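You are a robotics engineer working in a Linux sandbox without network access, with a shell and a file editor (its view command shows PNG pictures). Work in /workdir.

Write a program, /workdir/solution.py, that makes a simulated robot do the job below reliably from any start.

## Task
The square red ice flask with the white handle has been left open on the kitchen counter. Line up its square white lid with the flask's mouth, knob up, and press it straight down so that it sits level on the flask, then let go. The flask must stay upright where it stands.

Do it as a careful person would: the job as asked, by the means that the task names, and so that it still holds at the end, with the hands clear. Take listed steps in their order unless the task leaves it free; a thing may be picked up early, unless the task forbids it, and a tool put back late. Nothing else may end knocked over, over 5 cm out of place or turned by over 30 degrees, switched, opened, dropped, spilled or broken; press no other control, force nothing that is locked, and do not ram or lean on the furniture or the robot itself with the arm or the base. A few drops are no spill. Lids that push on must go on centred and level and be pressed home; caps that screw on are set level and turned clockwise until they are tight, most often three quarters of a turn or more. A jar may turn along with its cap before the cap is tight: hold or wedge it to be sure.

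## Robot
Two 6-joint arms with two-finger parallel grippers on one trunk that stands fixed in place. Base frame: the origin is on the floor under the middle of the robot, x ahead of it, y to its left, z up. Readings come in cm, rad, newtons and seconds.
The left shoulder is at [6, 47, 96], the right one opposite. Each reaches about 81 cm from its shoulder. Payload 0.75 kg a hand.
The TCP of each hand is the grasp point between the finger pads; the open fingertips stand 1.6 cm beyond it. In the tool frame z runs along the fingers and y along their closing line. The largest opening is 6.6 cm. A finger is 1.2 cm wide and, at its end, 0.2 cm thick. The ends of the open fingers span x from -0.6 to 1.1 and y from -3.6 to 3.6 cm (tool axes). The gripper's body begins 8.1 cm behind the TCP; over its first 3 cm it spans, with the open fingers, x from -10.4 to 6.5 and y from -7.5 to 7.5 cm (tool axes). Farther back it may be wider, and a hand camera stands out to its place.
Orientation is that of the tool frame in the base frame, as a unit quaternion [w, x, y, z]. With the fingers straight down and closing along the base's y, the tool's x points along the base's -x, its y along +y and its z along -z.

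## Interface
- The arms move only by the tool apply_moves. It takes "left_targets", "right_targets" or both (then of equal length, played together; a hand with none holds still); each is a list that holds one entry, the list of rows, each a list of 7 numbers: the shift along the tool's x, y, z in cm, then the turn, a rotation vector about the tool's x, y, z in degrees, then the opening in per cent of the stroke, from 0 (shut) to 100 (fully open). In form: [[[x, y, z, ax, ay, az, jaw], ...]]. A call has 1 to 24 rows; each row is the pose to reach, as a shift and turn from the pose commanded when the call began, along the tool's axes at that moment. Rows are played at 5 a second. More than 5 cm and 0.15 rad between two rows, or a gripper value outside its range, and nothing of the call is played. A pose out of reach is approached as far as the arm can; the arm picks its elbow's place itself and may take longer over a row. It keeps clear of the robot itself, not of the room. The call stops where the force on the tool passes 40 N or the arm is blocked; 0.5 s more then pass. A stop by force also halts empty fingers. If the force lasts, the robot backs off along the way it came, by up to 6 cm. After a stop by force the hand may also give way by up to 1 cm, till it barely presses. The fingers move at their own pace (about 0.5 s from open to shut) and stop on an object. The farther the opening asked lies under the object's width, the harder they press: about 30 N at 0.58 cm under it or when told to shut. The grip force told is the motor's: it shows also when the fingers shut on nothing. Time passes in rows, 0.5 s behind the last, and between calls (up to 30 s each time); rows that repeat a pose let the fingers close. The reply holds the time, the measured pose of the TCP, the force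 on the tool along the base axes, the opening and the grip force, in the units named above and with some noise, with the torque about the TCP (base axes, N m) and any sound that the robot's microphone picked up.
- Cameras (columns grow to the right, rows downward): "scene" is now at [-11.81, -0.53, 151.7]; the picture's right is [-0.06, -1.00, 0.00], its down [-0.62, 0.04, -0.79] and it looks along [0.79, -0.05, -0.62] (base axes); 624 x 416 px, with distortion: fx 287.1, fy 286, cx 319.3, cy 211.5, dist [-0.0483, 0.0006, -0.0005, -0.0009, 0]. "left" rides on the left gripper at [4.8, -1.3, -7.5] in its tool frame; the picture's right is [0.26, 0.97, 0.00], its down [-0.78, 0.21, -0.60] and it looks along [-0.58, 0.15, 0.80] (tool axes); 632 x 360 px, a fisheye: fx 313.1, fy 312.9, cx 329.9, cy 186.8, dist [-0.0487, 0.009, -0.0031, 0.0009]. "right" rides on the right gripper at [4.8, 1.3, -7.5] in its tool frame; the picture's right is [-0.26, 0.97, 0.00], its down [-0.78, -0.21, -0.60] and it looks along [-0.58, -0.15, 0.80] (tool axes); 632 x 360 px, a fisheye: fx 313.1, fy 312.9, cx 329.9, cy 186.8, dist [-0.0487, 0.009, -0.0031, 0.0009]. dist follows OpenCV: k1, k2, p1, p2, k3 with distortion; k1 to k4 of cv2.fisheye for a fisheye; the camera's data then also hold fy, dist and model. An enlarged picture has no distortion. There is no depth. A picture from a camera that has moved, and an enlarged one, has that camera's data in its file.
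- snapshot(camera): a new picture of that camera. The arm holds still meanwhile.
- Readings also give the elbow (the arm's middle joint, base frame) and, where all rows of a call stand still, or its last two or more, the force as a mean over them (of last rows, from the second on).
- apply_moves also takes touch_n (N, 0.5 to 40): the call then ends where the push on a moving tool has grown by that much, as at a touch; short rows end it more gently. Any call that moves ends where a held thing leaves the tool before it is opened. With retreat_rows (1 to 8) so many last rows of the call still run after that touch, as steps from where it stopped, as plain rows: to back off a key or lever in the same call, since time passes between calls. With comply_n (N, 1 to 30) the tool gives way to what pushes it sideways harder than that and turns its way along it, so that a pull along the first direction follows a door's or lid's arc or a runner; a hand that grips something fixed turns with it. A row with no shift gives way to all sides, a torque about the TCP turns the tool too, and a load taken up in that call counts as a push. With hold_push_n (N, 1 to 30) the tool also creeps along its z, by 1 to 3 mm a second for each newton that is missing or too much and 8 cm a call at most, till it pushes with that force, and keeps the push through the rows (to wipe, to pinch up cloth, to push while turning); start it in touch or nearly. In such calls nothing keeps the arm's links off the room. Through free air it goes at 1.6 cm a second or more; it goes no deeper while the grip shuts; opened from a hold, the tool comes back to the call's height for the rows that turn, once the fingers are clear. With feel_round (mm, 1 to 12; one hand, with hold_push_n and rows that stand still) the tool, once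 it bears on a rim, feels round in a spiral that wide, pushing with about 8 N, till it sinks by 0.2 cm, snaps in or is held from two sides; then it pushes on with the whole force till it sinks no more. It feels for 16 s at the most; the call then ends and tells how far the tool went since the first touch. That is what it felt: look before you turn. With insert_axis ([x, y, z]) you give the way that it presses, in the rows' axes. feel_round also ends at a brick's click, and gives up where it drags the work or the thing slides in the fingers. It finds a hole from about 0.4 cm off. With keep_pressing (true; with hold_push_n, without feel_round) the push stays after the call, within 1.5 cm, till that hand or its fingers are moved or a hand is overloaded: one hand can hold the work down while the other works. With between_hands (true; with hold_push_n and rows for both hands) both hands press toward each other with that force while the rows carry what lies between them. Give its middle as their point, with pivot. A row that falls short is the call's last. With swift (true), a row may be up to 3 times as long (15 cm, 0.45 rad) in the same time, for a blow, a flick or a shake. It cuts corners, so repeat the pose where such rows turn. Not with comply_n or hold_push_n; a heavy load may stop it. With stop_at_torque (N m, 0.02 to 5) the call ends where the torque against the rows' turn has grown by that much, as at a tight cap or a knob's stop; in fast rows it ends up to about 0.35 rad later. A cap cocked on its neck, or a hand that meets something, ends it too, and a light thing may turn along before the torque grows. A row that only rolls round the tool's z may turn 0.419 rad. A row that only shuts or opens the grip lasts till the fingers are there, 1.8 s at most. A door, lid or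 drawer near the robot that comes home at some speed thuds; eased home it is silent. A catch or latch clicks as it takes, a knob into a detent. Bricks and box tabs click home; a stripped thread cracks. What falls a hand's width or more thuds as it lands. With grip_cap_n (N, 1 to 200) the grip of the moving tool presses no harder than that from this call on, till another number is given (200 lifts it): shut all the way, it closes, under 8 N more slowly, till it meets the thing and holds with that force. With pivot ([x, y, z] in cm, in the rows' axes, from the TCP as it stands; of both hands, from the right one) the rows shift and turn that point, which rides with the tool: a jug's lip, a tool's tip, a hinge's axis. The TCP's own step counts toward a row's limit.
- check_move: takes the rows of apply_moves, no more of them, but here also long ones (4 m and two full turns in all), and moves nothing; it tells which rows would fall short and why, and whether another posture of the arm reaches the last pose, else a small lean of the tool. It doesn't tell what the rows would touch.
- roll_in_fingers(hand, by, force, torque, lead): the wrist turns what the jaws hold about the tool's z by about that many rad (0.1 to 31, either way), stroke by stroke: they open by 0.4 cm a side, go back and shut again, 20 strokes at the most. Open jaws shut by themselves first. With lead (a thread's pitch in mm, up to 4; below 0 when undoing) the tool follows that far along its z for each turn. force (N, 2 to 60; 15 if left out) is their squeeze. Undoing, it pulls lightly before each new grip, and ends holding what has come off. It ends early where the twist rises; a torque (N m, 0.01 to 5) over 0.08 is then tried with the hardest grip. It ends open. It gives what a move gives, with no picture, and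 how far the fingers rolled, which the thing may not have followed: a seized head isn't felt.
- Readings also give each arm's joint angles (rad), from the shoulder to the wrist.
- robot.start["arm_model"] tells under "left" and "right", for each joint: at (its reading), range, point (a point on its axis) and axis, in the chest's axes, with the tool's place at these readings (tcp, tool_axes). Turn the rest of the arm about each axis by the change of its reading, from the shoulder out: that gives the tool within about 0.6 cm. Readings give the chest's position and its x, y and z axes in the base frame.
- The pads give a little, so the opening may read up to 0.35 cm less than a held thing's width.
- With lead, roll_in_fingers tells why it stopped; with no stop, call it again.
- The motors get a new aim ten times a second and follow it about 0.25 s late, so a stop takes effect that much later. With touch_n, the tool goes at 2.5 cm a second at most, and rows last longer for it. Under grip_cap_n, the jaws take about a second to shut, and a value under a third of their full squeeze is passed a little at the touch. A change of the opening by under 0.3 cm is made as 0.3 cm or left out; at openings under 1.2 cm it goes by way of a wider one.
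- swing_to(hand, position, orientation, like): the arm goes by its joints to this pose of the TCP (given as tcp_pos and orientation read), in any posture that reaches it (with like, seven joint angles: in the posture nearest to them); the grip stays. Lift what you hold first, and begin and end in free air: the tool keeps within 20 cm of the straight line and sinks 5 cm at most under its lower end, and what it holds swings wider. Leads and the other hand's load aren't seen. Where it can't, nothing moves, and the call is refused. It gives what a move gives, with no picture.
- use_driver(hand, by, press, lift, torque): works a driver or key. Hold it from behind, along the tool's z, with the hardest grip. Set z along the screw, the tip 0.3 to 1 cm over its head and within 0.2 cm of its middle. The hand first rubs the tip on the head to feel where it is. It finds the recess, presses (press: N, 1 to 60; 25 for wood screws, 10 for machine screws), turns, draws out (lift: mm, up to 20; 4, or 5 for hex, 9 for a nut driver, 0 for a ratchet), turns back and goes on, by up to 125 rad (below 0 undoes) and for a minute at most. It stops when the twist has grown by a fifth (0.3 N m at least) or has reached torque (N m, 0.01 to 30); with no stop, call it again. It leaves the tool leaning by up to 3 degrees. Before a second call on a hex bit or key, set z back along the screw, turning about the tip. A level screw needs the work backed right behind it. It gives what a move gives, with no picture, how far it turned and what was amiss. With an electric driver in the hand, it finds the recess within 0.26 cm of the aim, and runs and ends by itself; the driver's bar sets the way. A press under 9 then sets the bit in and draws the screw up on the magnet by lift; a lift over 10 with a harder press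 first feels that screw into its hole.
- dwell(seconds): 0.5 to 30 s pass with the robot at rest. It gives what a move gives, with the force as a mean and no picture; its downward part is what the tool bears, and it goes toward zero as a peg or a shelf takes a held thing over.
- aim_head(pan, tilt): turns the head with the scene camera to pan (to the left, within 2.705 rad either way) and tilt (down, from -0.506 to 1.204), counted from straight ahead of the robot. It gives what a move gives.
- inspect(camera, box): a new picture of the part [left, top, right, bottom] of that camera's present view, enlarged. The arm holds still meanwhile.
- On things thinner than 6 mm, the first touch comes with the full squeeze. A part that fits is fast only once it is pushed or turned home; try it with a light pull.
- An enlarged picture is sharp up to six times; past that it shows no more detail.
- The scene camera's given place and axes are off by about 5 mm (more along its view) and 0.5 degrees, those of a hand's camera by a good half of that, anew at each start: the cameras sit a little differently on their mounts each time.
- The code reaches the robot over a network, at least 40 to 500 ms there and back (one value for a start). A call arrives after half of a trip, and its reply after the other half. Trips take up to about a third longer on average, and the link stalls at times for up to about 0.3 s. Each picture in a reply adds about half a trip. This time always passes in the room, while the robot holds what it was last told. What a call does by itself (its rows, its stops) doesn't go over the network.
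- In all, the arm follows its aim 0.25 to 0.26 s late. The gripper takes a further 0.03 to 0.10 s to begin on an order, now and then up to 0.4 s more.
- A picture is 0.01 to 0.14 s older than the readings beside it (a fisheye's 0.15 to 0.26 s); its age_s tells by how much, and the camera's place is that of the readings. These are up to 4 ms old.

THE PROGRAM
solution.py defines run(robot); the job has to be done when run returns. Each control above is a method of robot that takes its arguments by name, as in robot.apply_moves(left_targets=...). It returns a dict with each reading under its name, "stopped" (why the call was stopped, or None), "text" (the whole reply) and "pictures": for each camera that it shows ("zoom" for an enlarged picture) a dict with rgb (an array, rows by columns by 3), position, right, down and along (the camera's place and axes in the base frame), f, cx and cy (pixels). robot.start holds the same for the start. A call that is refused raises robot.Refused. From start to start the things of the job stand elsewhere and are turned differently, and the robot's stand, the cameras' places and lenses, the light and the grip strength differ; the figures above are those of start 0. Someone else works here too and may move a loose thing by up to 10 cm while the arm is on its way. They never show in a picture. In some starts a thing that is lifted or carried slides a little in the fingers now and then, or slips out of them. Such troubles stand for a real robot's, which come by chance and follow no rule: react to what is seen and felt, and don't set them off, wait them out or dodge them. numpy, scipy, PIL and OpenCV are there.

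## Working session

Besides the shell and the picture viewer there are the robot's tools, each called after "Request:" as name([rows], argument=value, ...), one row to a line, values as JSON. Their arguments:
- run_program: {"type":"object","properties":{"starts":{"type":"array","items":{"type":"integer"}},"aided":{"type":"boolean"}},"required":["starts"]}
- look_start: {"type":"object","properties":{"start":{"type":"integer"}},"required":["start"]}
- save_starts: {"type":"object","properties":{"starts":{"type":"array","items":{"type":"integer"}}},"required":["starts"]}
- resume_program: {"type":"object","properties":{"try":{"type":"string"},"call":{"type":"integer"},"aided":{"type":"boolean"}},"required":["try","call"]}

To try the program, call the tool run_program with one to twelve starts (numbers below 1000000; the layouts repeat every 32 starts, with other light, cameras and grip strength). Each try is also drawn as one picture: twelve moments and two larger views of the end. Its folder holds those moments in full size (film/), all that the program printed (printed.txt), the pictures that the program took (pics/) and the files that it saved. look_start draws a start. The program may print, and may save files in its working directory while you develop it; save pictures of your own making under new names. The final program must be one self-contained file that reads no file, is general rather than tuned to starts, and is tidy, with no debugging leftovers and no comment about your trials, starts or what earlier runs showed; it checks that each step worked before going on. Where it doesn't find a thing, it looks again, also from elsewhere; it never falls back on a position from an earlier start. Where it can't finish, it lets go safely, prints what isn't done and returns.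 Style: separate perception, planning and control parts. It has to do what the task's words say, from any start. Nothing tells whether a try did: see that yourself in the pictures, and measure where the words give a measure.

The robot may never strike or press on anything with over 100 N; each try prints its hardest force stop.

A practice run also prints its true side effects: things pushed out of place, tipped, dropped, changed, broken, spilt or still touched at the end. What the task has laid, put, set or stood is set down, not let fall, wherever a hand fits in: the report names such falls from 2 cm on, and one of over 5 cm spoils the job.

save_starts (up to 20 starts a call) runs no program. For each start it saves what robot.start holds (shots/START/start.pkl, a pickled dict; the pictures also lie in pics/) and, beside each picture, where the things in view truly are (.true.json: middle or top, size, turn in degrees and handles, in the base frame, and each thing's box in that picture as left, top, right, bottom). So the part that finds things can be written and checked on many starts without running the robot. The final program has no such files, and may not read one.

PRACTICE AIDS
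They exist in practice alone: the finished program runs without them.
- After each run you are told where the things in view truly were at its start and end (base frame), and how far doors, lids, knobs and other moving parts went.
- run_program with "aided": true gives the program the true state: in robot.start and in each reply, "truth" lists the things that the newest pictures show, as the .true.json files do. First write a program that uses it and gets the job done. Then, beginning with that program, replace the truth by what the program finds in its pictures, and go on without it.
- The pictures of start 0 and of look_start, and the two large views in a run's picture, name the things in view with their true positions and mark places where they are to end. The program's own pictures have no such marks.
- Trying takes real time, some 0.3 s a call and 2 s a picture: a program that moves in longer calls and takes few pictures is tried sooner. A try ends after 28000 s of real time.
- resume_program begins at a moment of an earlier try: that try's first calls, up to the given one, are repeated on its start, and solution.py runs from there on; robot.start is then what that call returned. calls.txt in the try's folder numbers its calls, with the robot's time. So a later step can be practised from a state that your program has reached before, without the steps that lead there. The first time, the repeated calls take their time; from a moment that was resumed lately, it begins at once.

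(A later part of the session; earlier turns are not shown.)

View /workdir/runs/026_start6015/film.png

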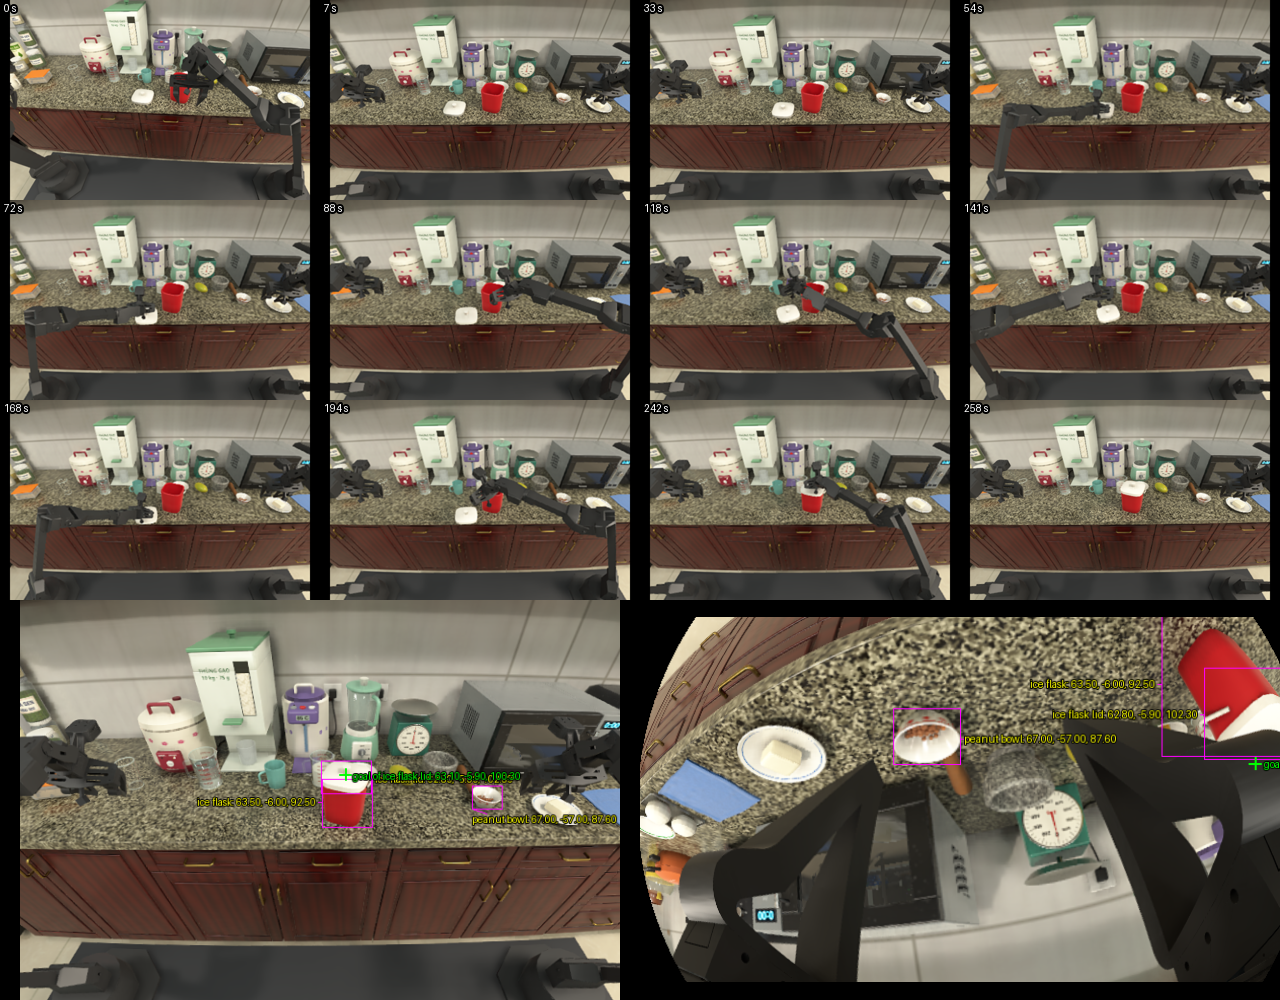

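Request:
run_program(starts=[6022,6023,6024,6025,6026,6027,6028,6029,6030,6031], aided=false)

```text
start 6022: the program ran to its end; ended at 395 s after 194 calls; force stops 4, the hardest at 40 N; side effects: ice flask was pushed out of place; picture: runs/027_start6022/film.png
truly, at the start (base frame, cm): ice flask lid middle [55.9, 0.7, 87.2], turned 79.0 degrees; ice flask middle [58.6, -21.9, 92.5], turned 43.0 degrees
truly, at the end (base frame, cm): ice flask lid middle [71.4, -23.9, 102.3], turned -130.0 degrees; ice flask middle [71.3, -23.7, 92.5], turned 50.0 degrees; peanut bowl middle [67.0, -72.0, 87.6], turned 0.0 degrees
truly, parts that move: spoon drawer slides from 0 (shut) to 360 (open) mm: 0 at the start, 0 to 0 on the way, 0 at the end; chopstick drawer slides from 0 (shut) to 360 (open) mm: 0 at the start, 0 to 0 on the way, 0 at the end; rice dispenser lever slides from 0 (shut) to 30 (open) mm: -0 at the start, -0 to -0 on the way, -0 at the end; dispense button slides from 0 (shut) to 3 (open) mm: -0 at the start, -0 to -0 on the way, -0 at the end; unlock button slides from 0 (shut) to 3 (open) mm: -0 at the start, -0 to -0 on the way, -0 at the end; reboil button slides from 0 (shut) to 3 (open) mm: -0 at the start, -0 to -0 on the way, -0 at the end; blender dial turns from 0 (shut) to 120 (open) degrees: 0 at the start, 0 to 0 on the way, 0 at the end; blender paddle turns from 0 (shut) to 360 (open) degrees: 0 at the start, 0 to 0 on the way, 0 at the end
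Starting afresh: the lid isn't where it was.
Starting afresh: the flask isn't where it was.
Starting afresh: the lid has slipped out of the fingers.
Starting afresh: the lid has slipped out of the fingers.
The lid is pressed onto the flask.

start 6023: the program ran to its end; ended at 208 s after 133 calls; force stops 0; side effects: none; picture: runs/027_start6023/film.png
truly, at the start (base frame, cm): ice flask lid middle [63.3, 24.5, 87.2], turned 78.0 degrees; ice flask middle [60.3, -19.6, 92.5], turned -53.0 degrees
truly, at the end (base frame, cm): ice flask lid middle [59.8, -19.8, 102.3], turned 127.0 degrees; ice flask middle [60.3, -19.6, 92.5], turned -53.0 degrees; peanut bowl middle [67.0, -67.0, 87.6], turned 0.0 degrees
truly, parts that move: rice dispenser lever slides from 0 (shut) to 30 (open) mm: -0 at the start, -0 to -0 on the way, -0 at the end; chopstick drawer slides from 0 (shut) to 360 (open) mm: 0 at the start, 0 to 0 on the way, 0 at the end; cook button slides from 0 (shut) to 3 (open) mm: -0 at the start, -0 to -0 on the way, -0 at the end; spoon drawer slides from 0 (shut) to 360 (open) mm: 0 at the start, 0 to 0 on the way, 0 at the end; blender dial turns from 0 (shut) to 120 (open) degrees: 0 at the start, 0 to 0 on the way, 0 at the end
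Starting afresh: the lid has slipped out of the fingers.
The lid is pressed onto the flask.

start 6024: the program ran to its end; ended at 154 s after 98 calls; force stops 4, the hardest at 40 N; side effects: none; picture: runs/027_start6024/film.png
truly, at the start (base frame, cm): ice flask lid middle [61.1, 13.5, 87.2], turned -85.0 degrees; ice flask middle [62.4, -9.3, 92.5], turned -85.0 degrees
truly, at the end (base frame, cm): ice flask lid middle [62.0, -9.5, 102.3], turned -85.0 degrees; ice flask middle [62.4, -9.3, 92.5], turned -85.0 degrees
truly, parts that move: rice dispenser lever slides from 0 (shut) to 30 (open) mm: -0 at the start, -0 to -0 on the way, -0 at the end; chopstick drawer slides from 0 (shut) to 360 (open) mm: 0 at the start, 0 to 0 on the way, 0 at the end; spoon drawer slides from 0 (shut) to 360 (open) mm: 0 at the start, 0 to 0 on the way, 0 at the end; unlock button slides from 0 (shut) to 3 (open) mm: -0 at the start, -0 to -0 on the way, -0 at the end; cook button slides from 0 (shut) to 3 (open) mm: -0 at the start, -0 to -0 on the way, -0 at the end; dispense button slides from 0 (shut) to 3 (open) mm: -0 at the start, -0 to -0 on the way, -0 at the end; reboil button slides from 0 (shut) to 3 (open) mm: -0 at the start, -0 to -0 on the way, -0 at the end; blender dial turns from 0 (shut) to 120 (open) degrees: 0 at the start, 0 to 0 on the way, 0 at the end
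Starting afresh: the lid isn't where it was.
The lid is pressed onto the flask.

start 6025: the program ran to its end; ended at 143 s after 95 calls; force stops 0; side effects: none; picture: runs/027_start6025/film.png
truly, at the start (base frame, cm): ice flask lid middle [66.4, 18.7, 87.2], turned -25.0 degrees; ice flask middle [63.2, -11.0, 92.5], turned 53.0 degrees
truly, at the end (base frame, cm): ice flask lid middle [63.5, -11.2, 102.3], turned -36.0 degrees; ice flask middle [63.2, -11.0, 92.5], turned 53.0 degrees; peanut bowl middle [72.0, -62.0, 87.6], turned 0.0 degrees
truly, parts that move: rice dispenser lever slides from 0 (shut) to 30 (open) mm: -0 at the start, -0 to -0 on the way, -0 at the end; chopstick drawer slides from 0 (shut) to 360 (open) mm: 0 at the start, 0 to 0 on the way, 0 at the end; spoon drawer slides from 0 (shut) to 360 (open) mm: 0 at the start, 0 to 0 on the way, 0 at the end; unlock button slides from 0 (shut) to 3 (open) mm: -0 at the start, -0 to -0 on the way, -0 at the end; dispense button slides from 0 (shut) to 3 (open) mm: -0 at the start, -0 to -0 on the way, -0 at the end; reboil button slides from 0 (shut) to 3 (open) mm: -0 at the start, -0 to -0 on the way, -0 at the end; blender dial turns from 0 (shut) to 120 (open) degrees: 0 at the start, 0 to 0 on the way, 0 at the end
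The lid is pressed onto the flask.

start 6026: the program ran to its end; ended at 143 s after 82 calls; force stops 0; side effects: none; picture: runs/027_start6026/film.png
truly, at the start (base frame, cm): ice flask lid middle [61.0, 11.1, 87.2], turned -60.0 degrees; ice flask middle [60.5, -13.6, 92.5], turned 64.0 degrees
truly, at the end (base frame, cm): ice flask lid middle [60.8, -13.6, 102.3], turned -116.0 degrees; ice flask middle [60.5, -13.6, 92.5], turned 64.0 degrees; peanut bowl middle [67.0, -67.0, 87.6], turned 0.0 degrees
truly, parts that move: rice dispenser lever slides from 0 (shut) to 30 (open) mm: -0 at the start, -0 to -0 on the way, -0 at the end; chopstick drawer slides from 0 (shut) to 360 (open) mm: 0 at the start, 0 to 0 on the way, 0 at the end; spoon drawer slides from 0 (shut) to 360 (open) mm: 0 at the start, 0 to 0 on the way, 0 at the end; unlock button slides from 0 (shut) to 3 (open) mm: -0 at the start, -0 to -0 on the way, -0 at the end; dispense button slides from 0 (shut) to 3 (open) mm: -0 at the start, -0 to -0 on the way, -0 at the end; reboil button slides from 0 (shut) to 3 (open) mm: -0 at the start, -0 to -0 on the way, -0 at the end; blender dial turns from 0 (shut) to 120 (open) degrees: 0 at the start, 0 to 0 on the way, 0 at the end
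The lid is pressed onto the flask.

start 6027: the program ran to its end; ended at 118 s after 81 calls; force stops 0; side effects: none; picture: runs/027_start6027/film.png
truly, at the start (base frame, cm): ice flask lid middle [61.7, 18.3, 87.2], turned -12.0 degrees; ice flask middle [60.9, -2.2, 92.5], turned 173.0 degrees
truly, at the end (base frame, cm): ice flask lid middle [60.7, -1.7, 102.3], turned -7.0 degrees; ice flask middle [60.9, -2.2, 92.5], turned 173.0 degrees; peanut bowl middle [67.0, -62.0, 87.6], turned 0.0 degrees
truly, parts that move: rice dispenser lever slides from 0 (shut) to 30 (open) mm: -0 at the start, -0 to -0 on the way, -0 at the end; chopstick drawer slides from 0 (shut) to 360 (open) mm: 0 at the start, 0 to 0 on the way, 0 at the end; spoon drawer slides from 0 (shut) to 360 (open) mm: 0 at the start, 0 to 0 on the way, 0 at the end; unlock button slides from 0 (shut) to 3 (open) mm: -0 at the start, -0 to -0 on the way, -0 at the end; dispense button slides from 0 (shut) to 3 (open) mm: -0 at the start, -0 to -0 on the way, -0 at the end; reboil button slides from 0 (shut) to 3 (open) mm: -0 at the start, -0 to -0 on the way, -0 at the end; blender dial turns from 0 (shut) to 120 (open) degrees: 0 at the start, 0 to 0 on the way, 0 at the end
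The lid is pressed onto the flask.

start 6028: the program ran to its end; ended at 131 s after 95 calls; force stops 0; side effects: none; picture: runs/027_start6028/film.png
truly, at the start (base frame, cm): ice flask lid middle [62.6, 15.6, 87.2], turned -167.0 degrees; ice flask middle [66.4, -6.4, 92.5], turned -100.0 degrees
truly, at the end (base frame, cm): ice flask lid middle [65.9, -6.2, 102.3], turned 171.0 degrees; ice flask middle [66.4, -6.3, 92.5], turned -100.0 degrees; peanut bowl middle [67.0, -57.0, 87.6], turned 0.0 degrees
truly, parts that move: rice dispenser lever slides from 0 (shut) to 30 (open) mm: -0 at the start, -0 to -0 on the way, -0 at the end; unlock button slides from 0 (shut) to 3 (open) mm: -0 at the start, -0 to -0 on the way, -0 at the end; chopstick drawer slides from 0 (shut) to 360 (open) mm: 0 at the start, 0 to 0 on the way, 0 at the end; dispense button slides from 0 (shut) to 3 (open) mm: -0 at the start, -0 to -0 on the way, -0 at the end; spoon drawer slides from 0 (shut) to 360 (open) mm: 0 at the start, 0 to 0 on the way, 0 at the end; reboil button slides from 0 (shut) to 3 (open) mm: -0 at the start, -0 to -0 on the way, -0 at the end; blender dial turns from 0 (shut) to 120 (open) degrees: 0 at the start, 0 to 0 on the way, 0 at the end; blender paddle turns from 0 (shut) to 360 (open) degrees: 0 at the start, 0 to 0 on the way, 0 at the end
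The lid is pressed onto the flask.

start 6029: the program ran to its end; ended at 229 s after 150 calls; force stops 0; side effects: none; picture: runs/027_start6029/film.png
truly, at the start (base frame, cm): ice flask lid middle [62.0, 21.8, 87.2], turned -78.0 degrees; ice flask middle [66.2, -17.3, 92.5], turned 75.0 degrees
truly, at the end (base frame, cm): ice flask lid middle [66.6, -17.2, 102.3], turned -104.0 degrees; ice flask middle [66.2, -17.3, 92.5], turned 75.0 degrees; peanut bowl middle [67.0, -72.0, 87.6], turned 0.0 degrees
truly, parts that move: rice dispenser lever slides from 0 (shut) to 30 (open) mm: -0 at the start, -0 to -0 on the way, -0 at the end; chopstick drawer slides from 0 (shut) to 360 (open) mm: 0 at the start, 0 to 0 on the way, 0 at the end; cook button slides from 0 (shut) to 3 (open) mm: -0 at the start, -0 to -0 on the way, -0 at the end; spoon drawer slides from 0 (shut) to 360 (open) mm: 0 at the start, 0 to 0 on the way, 0 at the end; blender dial turns from 0 (shut) to 120 (open) degrees: 0 at the start, 0 to 0 on the way, 0 at the end; thermo pot lid turns from 0 (shut) to 92 (open) degrees: -0 at the start, -0 to -0 on the way, -0 at the end
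Starting afresh: the lid has slipped out of the fingers.
Starting afresh: the lid isn't where it was.
Starting afresh: the lid has slipped out of the fingers.
The lid is pressed onto the flask.

start 6030: the program ran to its end; ended at 184 s after 125 calls; force stops 0; side effects: none; picture: runs/027_start6030/film.png
truly, at the start (base frame, cm): ice flask lid middle [61.0, 16.2, 87.2], turned 119.0 degrees; ice flask middle [57.3, -7.0, 92.5], turned -158.0 degrees
truly, at the end (base frame, cm): ice flask lid middle [57.1, -6.5, 102.3], turned 113.0 degrees; ice flask middle [57.3, -7.0, 92.5], turned -158.0 degrees; peanut bowl middle [67.0, -57.0, 87.6], turned 0.0 degrees
truly, parts that move: rice dispenser lever slides from 0 (shut) to 30 (open) mm: -0 at the start, -0 to -0 on the way, -0 at the end; unlock button slides from 0 (shut) to 3 (open) mm: -0 at the start, -0 to -0 on the way, -0 at the end; chopstick drawer slides from 0 (shut) to 360 (open) mm: 0 at the start, 0 to 0 on the way, 0 at the end; spoon drawer slides from 0 (shut) to 360 (open) mm: 0 at the start, 0 to 0 on the way, 0 at the end; dispense button slides from 0 (shut) to 3 (open) mm: -0 at the start, -0 to -0 on the way, -0 at the end; reboil button slides from 0 (shut) to 3 (open) mm: -0 at the start, -0 to -0 on the way, -0 at the end; blender dial turns from 0 (shut) to 120 (open) degrees: 0 at the start, 0 to 0 on the way, 0 at the end
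Starting afresh: the lid has slipped out of the fingers.
The lid is pressed onto the flask.

start 6031: the program ran to its end; ended at 124 s after 82 calls; force stops 0; side effects: none; picture: runs/027_start6031/film.png
truly, at the start (base frame, cm): ice flask lid middle [59.5, 9.5, 87.2], turned -100.0 degrees; ice flask middle [58.3, -15.6, 92.5], turned 134.0 degrees
truly, at the end (base frame, cm): ice flask lid middle [58.7, -15.3, 102.3], turned -136.0 degrees; ice flask middle [58.3, -15.6, 92.5], turned 134.0 degrees; peanut bowl middle [67.0, -67.0, 87.6], turned 0.0 degrees
truly, parts that move: rice dispenser lever slides from 0 (shut) to 30 (open) mm: -0 at the start, -0 to -0 on the way, -0 at the end; chopstick drawer slides from 0 (shut) to 360 (open) mm: 0 at the start, 0 to 0 on the way, 0 at the end; spoon drawer slides from 0 (shut) to 360 (open) mm: 0 at the start, 0 to 0 on the way, 0 at the end; unlock button slides from 0 (shut) to 3 (open) mm: -0 at the start, -0 to -0 on the way, -0 at the end; dispense button slides from 0 (shut) to 3 (open) mm: -0 at the start, -0 to -0 on the way, -0 at the end; reboil button slides from 0 (shut) to 3 (open) mm: -0 at the start, -0 to -0 on the way, -0 at the end; blender dial turns from 0 (shut) to 120 (open) degrees: 0 at the start, 0 to 0 on the way, 0 at the end
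The lid is pressed onto the flask.
```

View /workdir/runs/027_start6022/film.png

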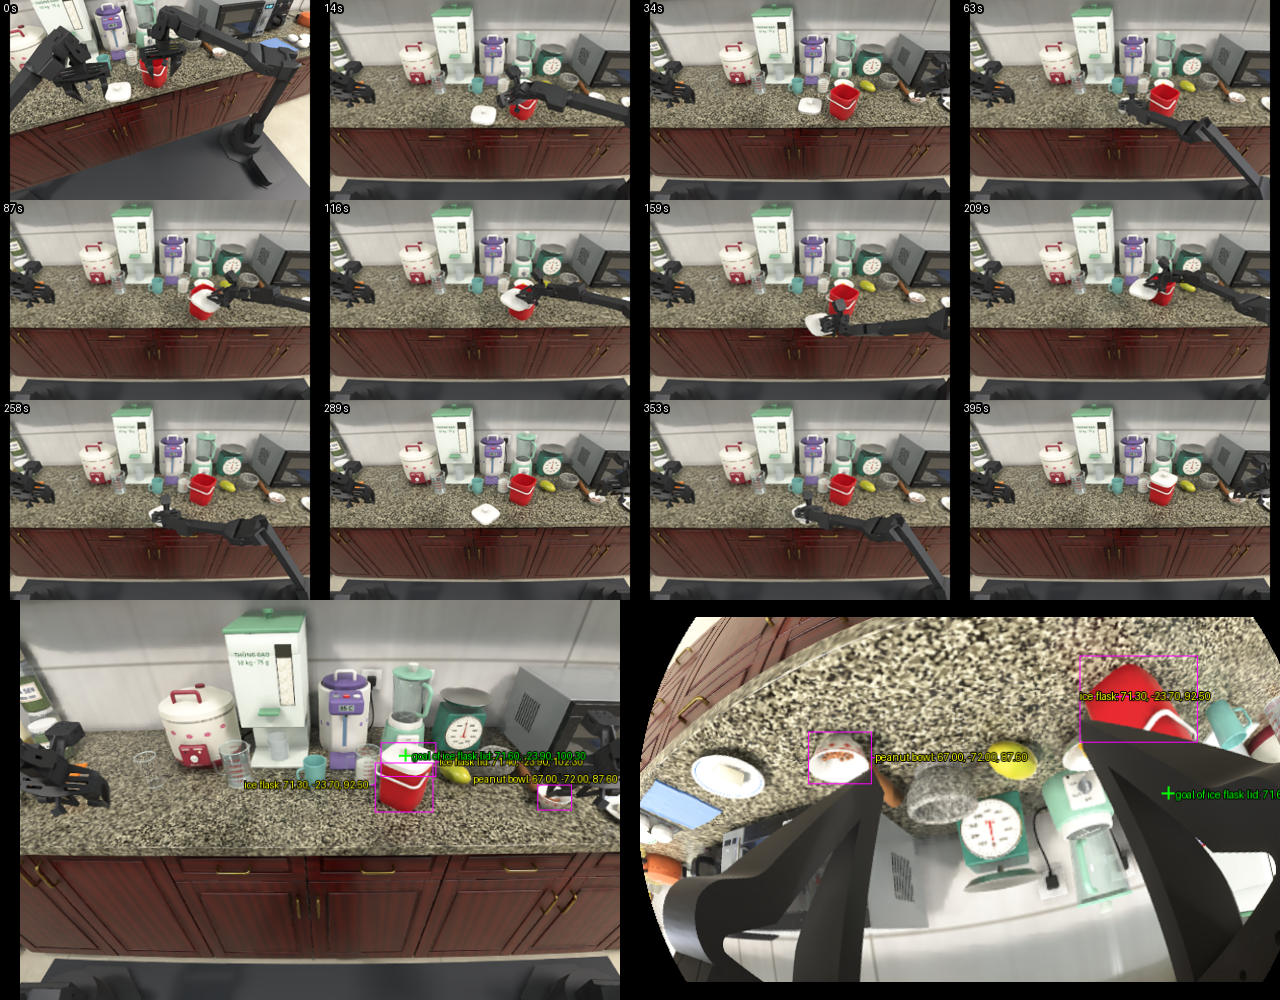

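```bash
cd /workdir && ls runs/027_start6022 && ls runs/027_start6022/pics | wc -l && cut -c1-200 runs/027_start6022/calls.txt | head -200
```

```text
calls.txt
film
film.png
pics
printed.txt
solution.py
114
1 2.1 s swing_to
2 4.1 s swing_to
3 5.5 s aim_head
4 5.6 s snapshot
5 6.9 s aim_head
6 7.1 s snapshot
7 7.3 s inspect
8 7.8 s inspect
9 13.7 s apply_moves
10 14.5 s apply_moves
11 16.8 s apply_moves
12 17.0 s snapshot
13 21.2 s apply_moves
14 21.4 s snapshot
15 23.8 s apply_moves
16 25.5 s apply_moves
17 27.6 s apply_moves
18 32.8 s apply_moves
19 34.0 s aim_head
20 34.2 s snapshot
21 34.5 s inspect
22 35.7 s inspect
23 50.3 s apply_moves
24 51.2 s apply_moves
25 53.3 s apply_moves
26 53.5 s snapshot
27 57.1 s apply_moves
28 57.2 s snapshot
29 59.4 s apply_moves
30 59.5 s snapshot
31 61.3 s apply_moves
32 63.2 s apply_moves
33 65.1 s apply_moves
34 67.0 s apply_moves
35 68.8 s apply_moves
36 70.5 s apply_moves
37 70.7 s inspect
38 71.0 s inspect
39 72.5 s apply_moves
40 74.1 s apply_moves
41 75.6 s apply_moves
42 78.5 s apply_moves
43 81.2 s apply_moves
44 81.3 s inspect
45 86.8 s apply_moves
46 90.7 s apply_moves
47 95.3 s apply_moves
48 95.5 s inspect
49 101.5 s apply_moves
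50 105.3 s apply_moves
51 109.8 s apply_moves
52 110.0 s inspect
53 115.7 s apply_moves
54 116.5 s apply_moves
55 120.6 s apply_moves
56 125.3 s apply_moves
57 125.4 s inspect
58 131.1 s apply_moves
59 135.2 s apply_moves
60 139.6 s apply_moves
61 139.8 s inspect
62 145.2 s apply_moves
63 147.9 s apply_moves
64 149.6 s apply_moves
65 149.7 s inspect
66 152.2 s apply_moves
67 152.4 s inspect
68 159.0 s apply_moves
69 161.8 s apply_moves
70 167.3 s apply_moves
71 173.3 s apply_moves
72 174.2 s apply_moves
73 179.6 s apply_moves
74 184.3 s apply_moves
75 184.5 s inspect
76 189.6 s apply_moves
77 192.7 s apply_moves
78 196.4 s apply_moves
79 196.6 s inspect
80 202.2 s apply_moves
81 205.3 s apply_moves
82 209.0 s apply_moves
83 209.1 s inspect
84 214.2 s apply_moves
85 217.1 s apply_moves
86 220.5 s apply_moves
87 220.7 s inspect
88 222.1 s apply_moves
89 225.6 s apply_moves
90 227.6 s apply_moves
91 229.3 s apply_moves
92 230.8 s apply_moves
93 232.4 s apply_moves
94 233.7 s apply_moves
95 235.5 s apply_moves
96 236.8 s apply_moves
97 241.8 s apply_moves
98 243.0 s aim_head
99 243.2 s snapshot
100 243.5 s inspect
101 243.9 s inspect
102 249.9 s apply_moves
103 251.2 s apply_moves
104 253.5 s apply_moves
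105 253.7 s snapshot
106 257.9 s apply_moves
107 258.1 s snapshot
108 259.4 s apply_moves
109 259.6 s snapshot
110 261.4 s apply_moves
111 263.3 s apply_moves
112 265.2 s apply_moves
113 267.0 s apply_moves
114 268.7 s apply_moves
115 268.9 s inspect
116 269.2 s inspect
117 271.8 s apply_moves
118 273.7 s apply_moves
119 275.3 s apply_moves
120 276.8 s apply_moves
121 278.5 s apply_moves
122 279.6 s apply_moves
123 281.4 s apply_moves
124 282.7 s apply_moves
125 288.0 s apply_moves
126 289.1 s aim_head
127 289.3 s snapshot
128 289.6 s inspect
129 290.0 s inspect
130 296.0 s apply_moves
131 296.9 s apply_moves
132 299.1 s apply_moves
133 299.3 s snapshot
134 302.9 s apply_moves
135 303.1 s snapshot
136 304.9 s apply_moves
137 306.8 s apply_moves
138 308.6 s apply_moves
139 310.5 s apply_moves
140 312.2 s apply_moves
141 313.8 s apply_moves
142 314.0 s inspect
143 314.3 s inspect
144 316.4 s apply_moves
145 318.3 s apply_moves
146 320.0 s apply_moves
147 321.4 s apply_moves
148 323.1 s apply_moves
149 324.2 s apply_moves
150 326.0 s apply_moves
151 327.4 s apply_moves
152 332.7 s apply_moves
153 333.9 s aim_head
154 334.0 s snapshot
155 334.3 s inspect
156 334.7 s inspect
157 340.8 s apply_moves
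158 341.6 s apply_moves
159 343.7 s apply_moves
160 343.9 s snapshot
161 347.6 s apply_moves
162 347.7 s snapshot
163 349.6 s apply_moves
164 351.4 s apply_moves
165 353.3 s apply_moves
166 355.2 s apply_moves
167 357.0 s apply_moves
168 358.7 s apply_moves
169 358.9 s inspect
170 359.2 s inspect
171 362.9 s apply_moves
172 366.6 s apply_moves
173 366.8 s inspect
174 368.9 s apply_moves
175 369.0 s inspect
176 369.4 s inspect
177 370.8 s apply_moves
178 372.7 s apply_moves
179 372.9 s inspect
180 374.9 s apply_moves
181 376.8 s apply_moves
182 378.0 s apply_moves
183 379.9 s apply_moves
184 381.5 s apply_moves
185 382.8 s apply_moves
186 384.7 s apply_moves
187 386.0 s apply_moves
188 387.6 s apply_moves
189 388.9 s apply_moves
190 392.4 s apply_moves
191 393.6 s aim_head
192 393.7 s snapshot
193 394.0 s inspect
194 394.5 s inspect
```

```bash
cd /workdir && ls runs/027_start6022/film runs/027_start6022/pics | tr '\n' ' ' && cat mont.py | head -50 && wc -l src/*.py && cat build.sh
```

```text
runs/027_start6022/film: 00_0s.png 01_14s.png 02_34s.png 03_63s.png 04_87s.png 05_116s.png 06_159s.png 07_209s.png 08_258s.png 09_289s.png 10_353s.png 11_395s.png  runs/027_start6022/pics: 000_left.json 000_left.png 000_right.json 000_right.png 000_scene.json 000_scene.png 005_scene.json 005_scene.png 007_scene.json 007_scene.png 008_zoom.json 008_zoom.png 009_zoom.json 009_zoom.png 014_right.json 014_right.png 017_right.json 017_right.png 025_scene.json 025_scene.png 026_zoom.json 026_zoom.png 027_zoom.json 027_zoom.png 032_right.json 032_right.png 035_right.json 035_right.png 037_right.json 037_right.png 046_zoom.json 046_zoom.png 047_zoom.json 047_zoom.png 055_zoom.json 055_zoom.png 061_zoom.json 061_zoom.png 067_zoom.json 067_zoom.png 074_zoom.json 074_zoom.png 079_zoom.json 079_zoom.png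 084_zoom.json 084_zoom.png 086_zoom.json 086_zoom.png 097_zoom.json 097_zoom.png 102_zoom.json 102_zoom.png 107_zoom.json 107_zoom.png 112_zoom.json 112_zoom.png 125_scene.json 125_scene.png 126_zoom.json 126_zoom.png 127_zoom.json 127_zoom.png 131_right.json 131_right.png 134_right.json 134_right.png 136_right.json 136_right.png 142_zoom.json 142_zoom.png 143_zoom.json 143_zoom.png 156_scene.json 156_scene.png 157_zoom.json 157_zoom.png 158_zoom.json 158_zoom.png 162_right.json 162_right.png 164_right.json 164_right.png 172_zoom.json 172_zoom.png 173_zoom.json 173_zoom.png 185_scene.json 185_scene.png 186_zoom.json 186_zoom.png 187_zoom.json 187_zoom.png 191_right.json 191_right.png 193_right.json 193_right.png 201_zoom.json 201_zoom.png 202_zoom.json 202_zoom.png 205_zoom.json 205_zoom.png 207_zoom.json 207_zoom.png 208_zoom.json 208_zoom.png 212_zoom.json 212_zoom.png 226_scene.json 226_scene.png 227_zoom.json 227_zoom.png 228_zoom.json 228_zoom.png import pickle, numpy as np, cv2, sys
def mont(ims, cols):
    h=max(i.shape[0] for i in ims); w=max(i.shape[1] for i in ims)
    rows=(len(ims)+cols-1)//cols
    o=np.zeros((rows*h,cols*w,3),np.uint8)
    for k,i in enumerate(ims):
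        o[k//cols*h:k//cols*h+i.shape[0],k%cols*w:k%cols*w+i.shape[1]]=i
    return o
def save(p,rgb): cv2.imwrite(p,rgb[...,::-1])
def project(c,P):
    d=np.asarray(P,float)-c['position']
    x=d@c['right'];y=d@c['down'];z=d@c['along']
    fy=c.get('fy',c['f']); m=c.get('model')
    if m=='fisheye':
        r=np.hypot(x,y)+1e-9; th=np.arctan2(r,z); k=c['dist']
        td=th*(1+k[0]*th**2+k[1]*th**4+k[2]*th**6+k[3]*th**8); a=x/r*td;b=y/r*td
    else:
        a=x/z;b=y/z
        if 'dist' in c:
            k1,k2,p1,p2,k3=c['dist']; r2=a*a+b*b; g=1+k1*r2+k2*r2**2+k3*r2**3
            a,b=a*g+2*p1*a*b+p2*(r2+2*a*a), b*g+p1*(r2+2*b*b)+2*p2*a*b
    return np.stack([c['cx']+c['f']*a,c['cy']+fy*b],-1)
def rect(c,cen,yaw,z,half=9,res=50):
    g=np.arange(-half*res,half*res)/res; X,Y=np.meshgrid(g,-g); cs,sn=np.cos(np.radians(yaw)),np.sin(np.radians(yaw))
    P=np.stack([cen[0]+cs*X-sn*Y,cen[1]+sn*X+cs*Y,np.full_like(X,z)],-1); uv=project(c,P).astype(np.float32)
    return cv2.remap(c['rgb'],uv[...,0],uv[...,1],cv2.INTER_CUBIC)
  230 src/a_head.py
  178 src/b_see.py
  206 src/c_find.py
  246 src/d_plan.py
  182 src/e_arm.py
  233 src/f_job.py
 1275 total
#!/bin/bash
cd /workdir; cat src/*.py > solution.py; [ "$1" = dev ] && cat harness.py >> solution.py; python3 -m py_compile solution.py && wc -l solution.py
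```

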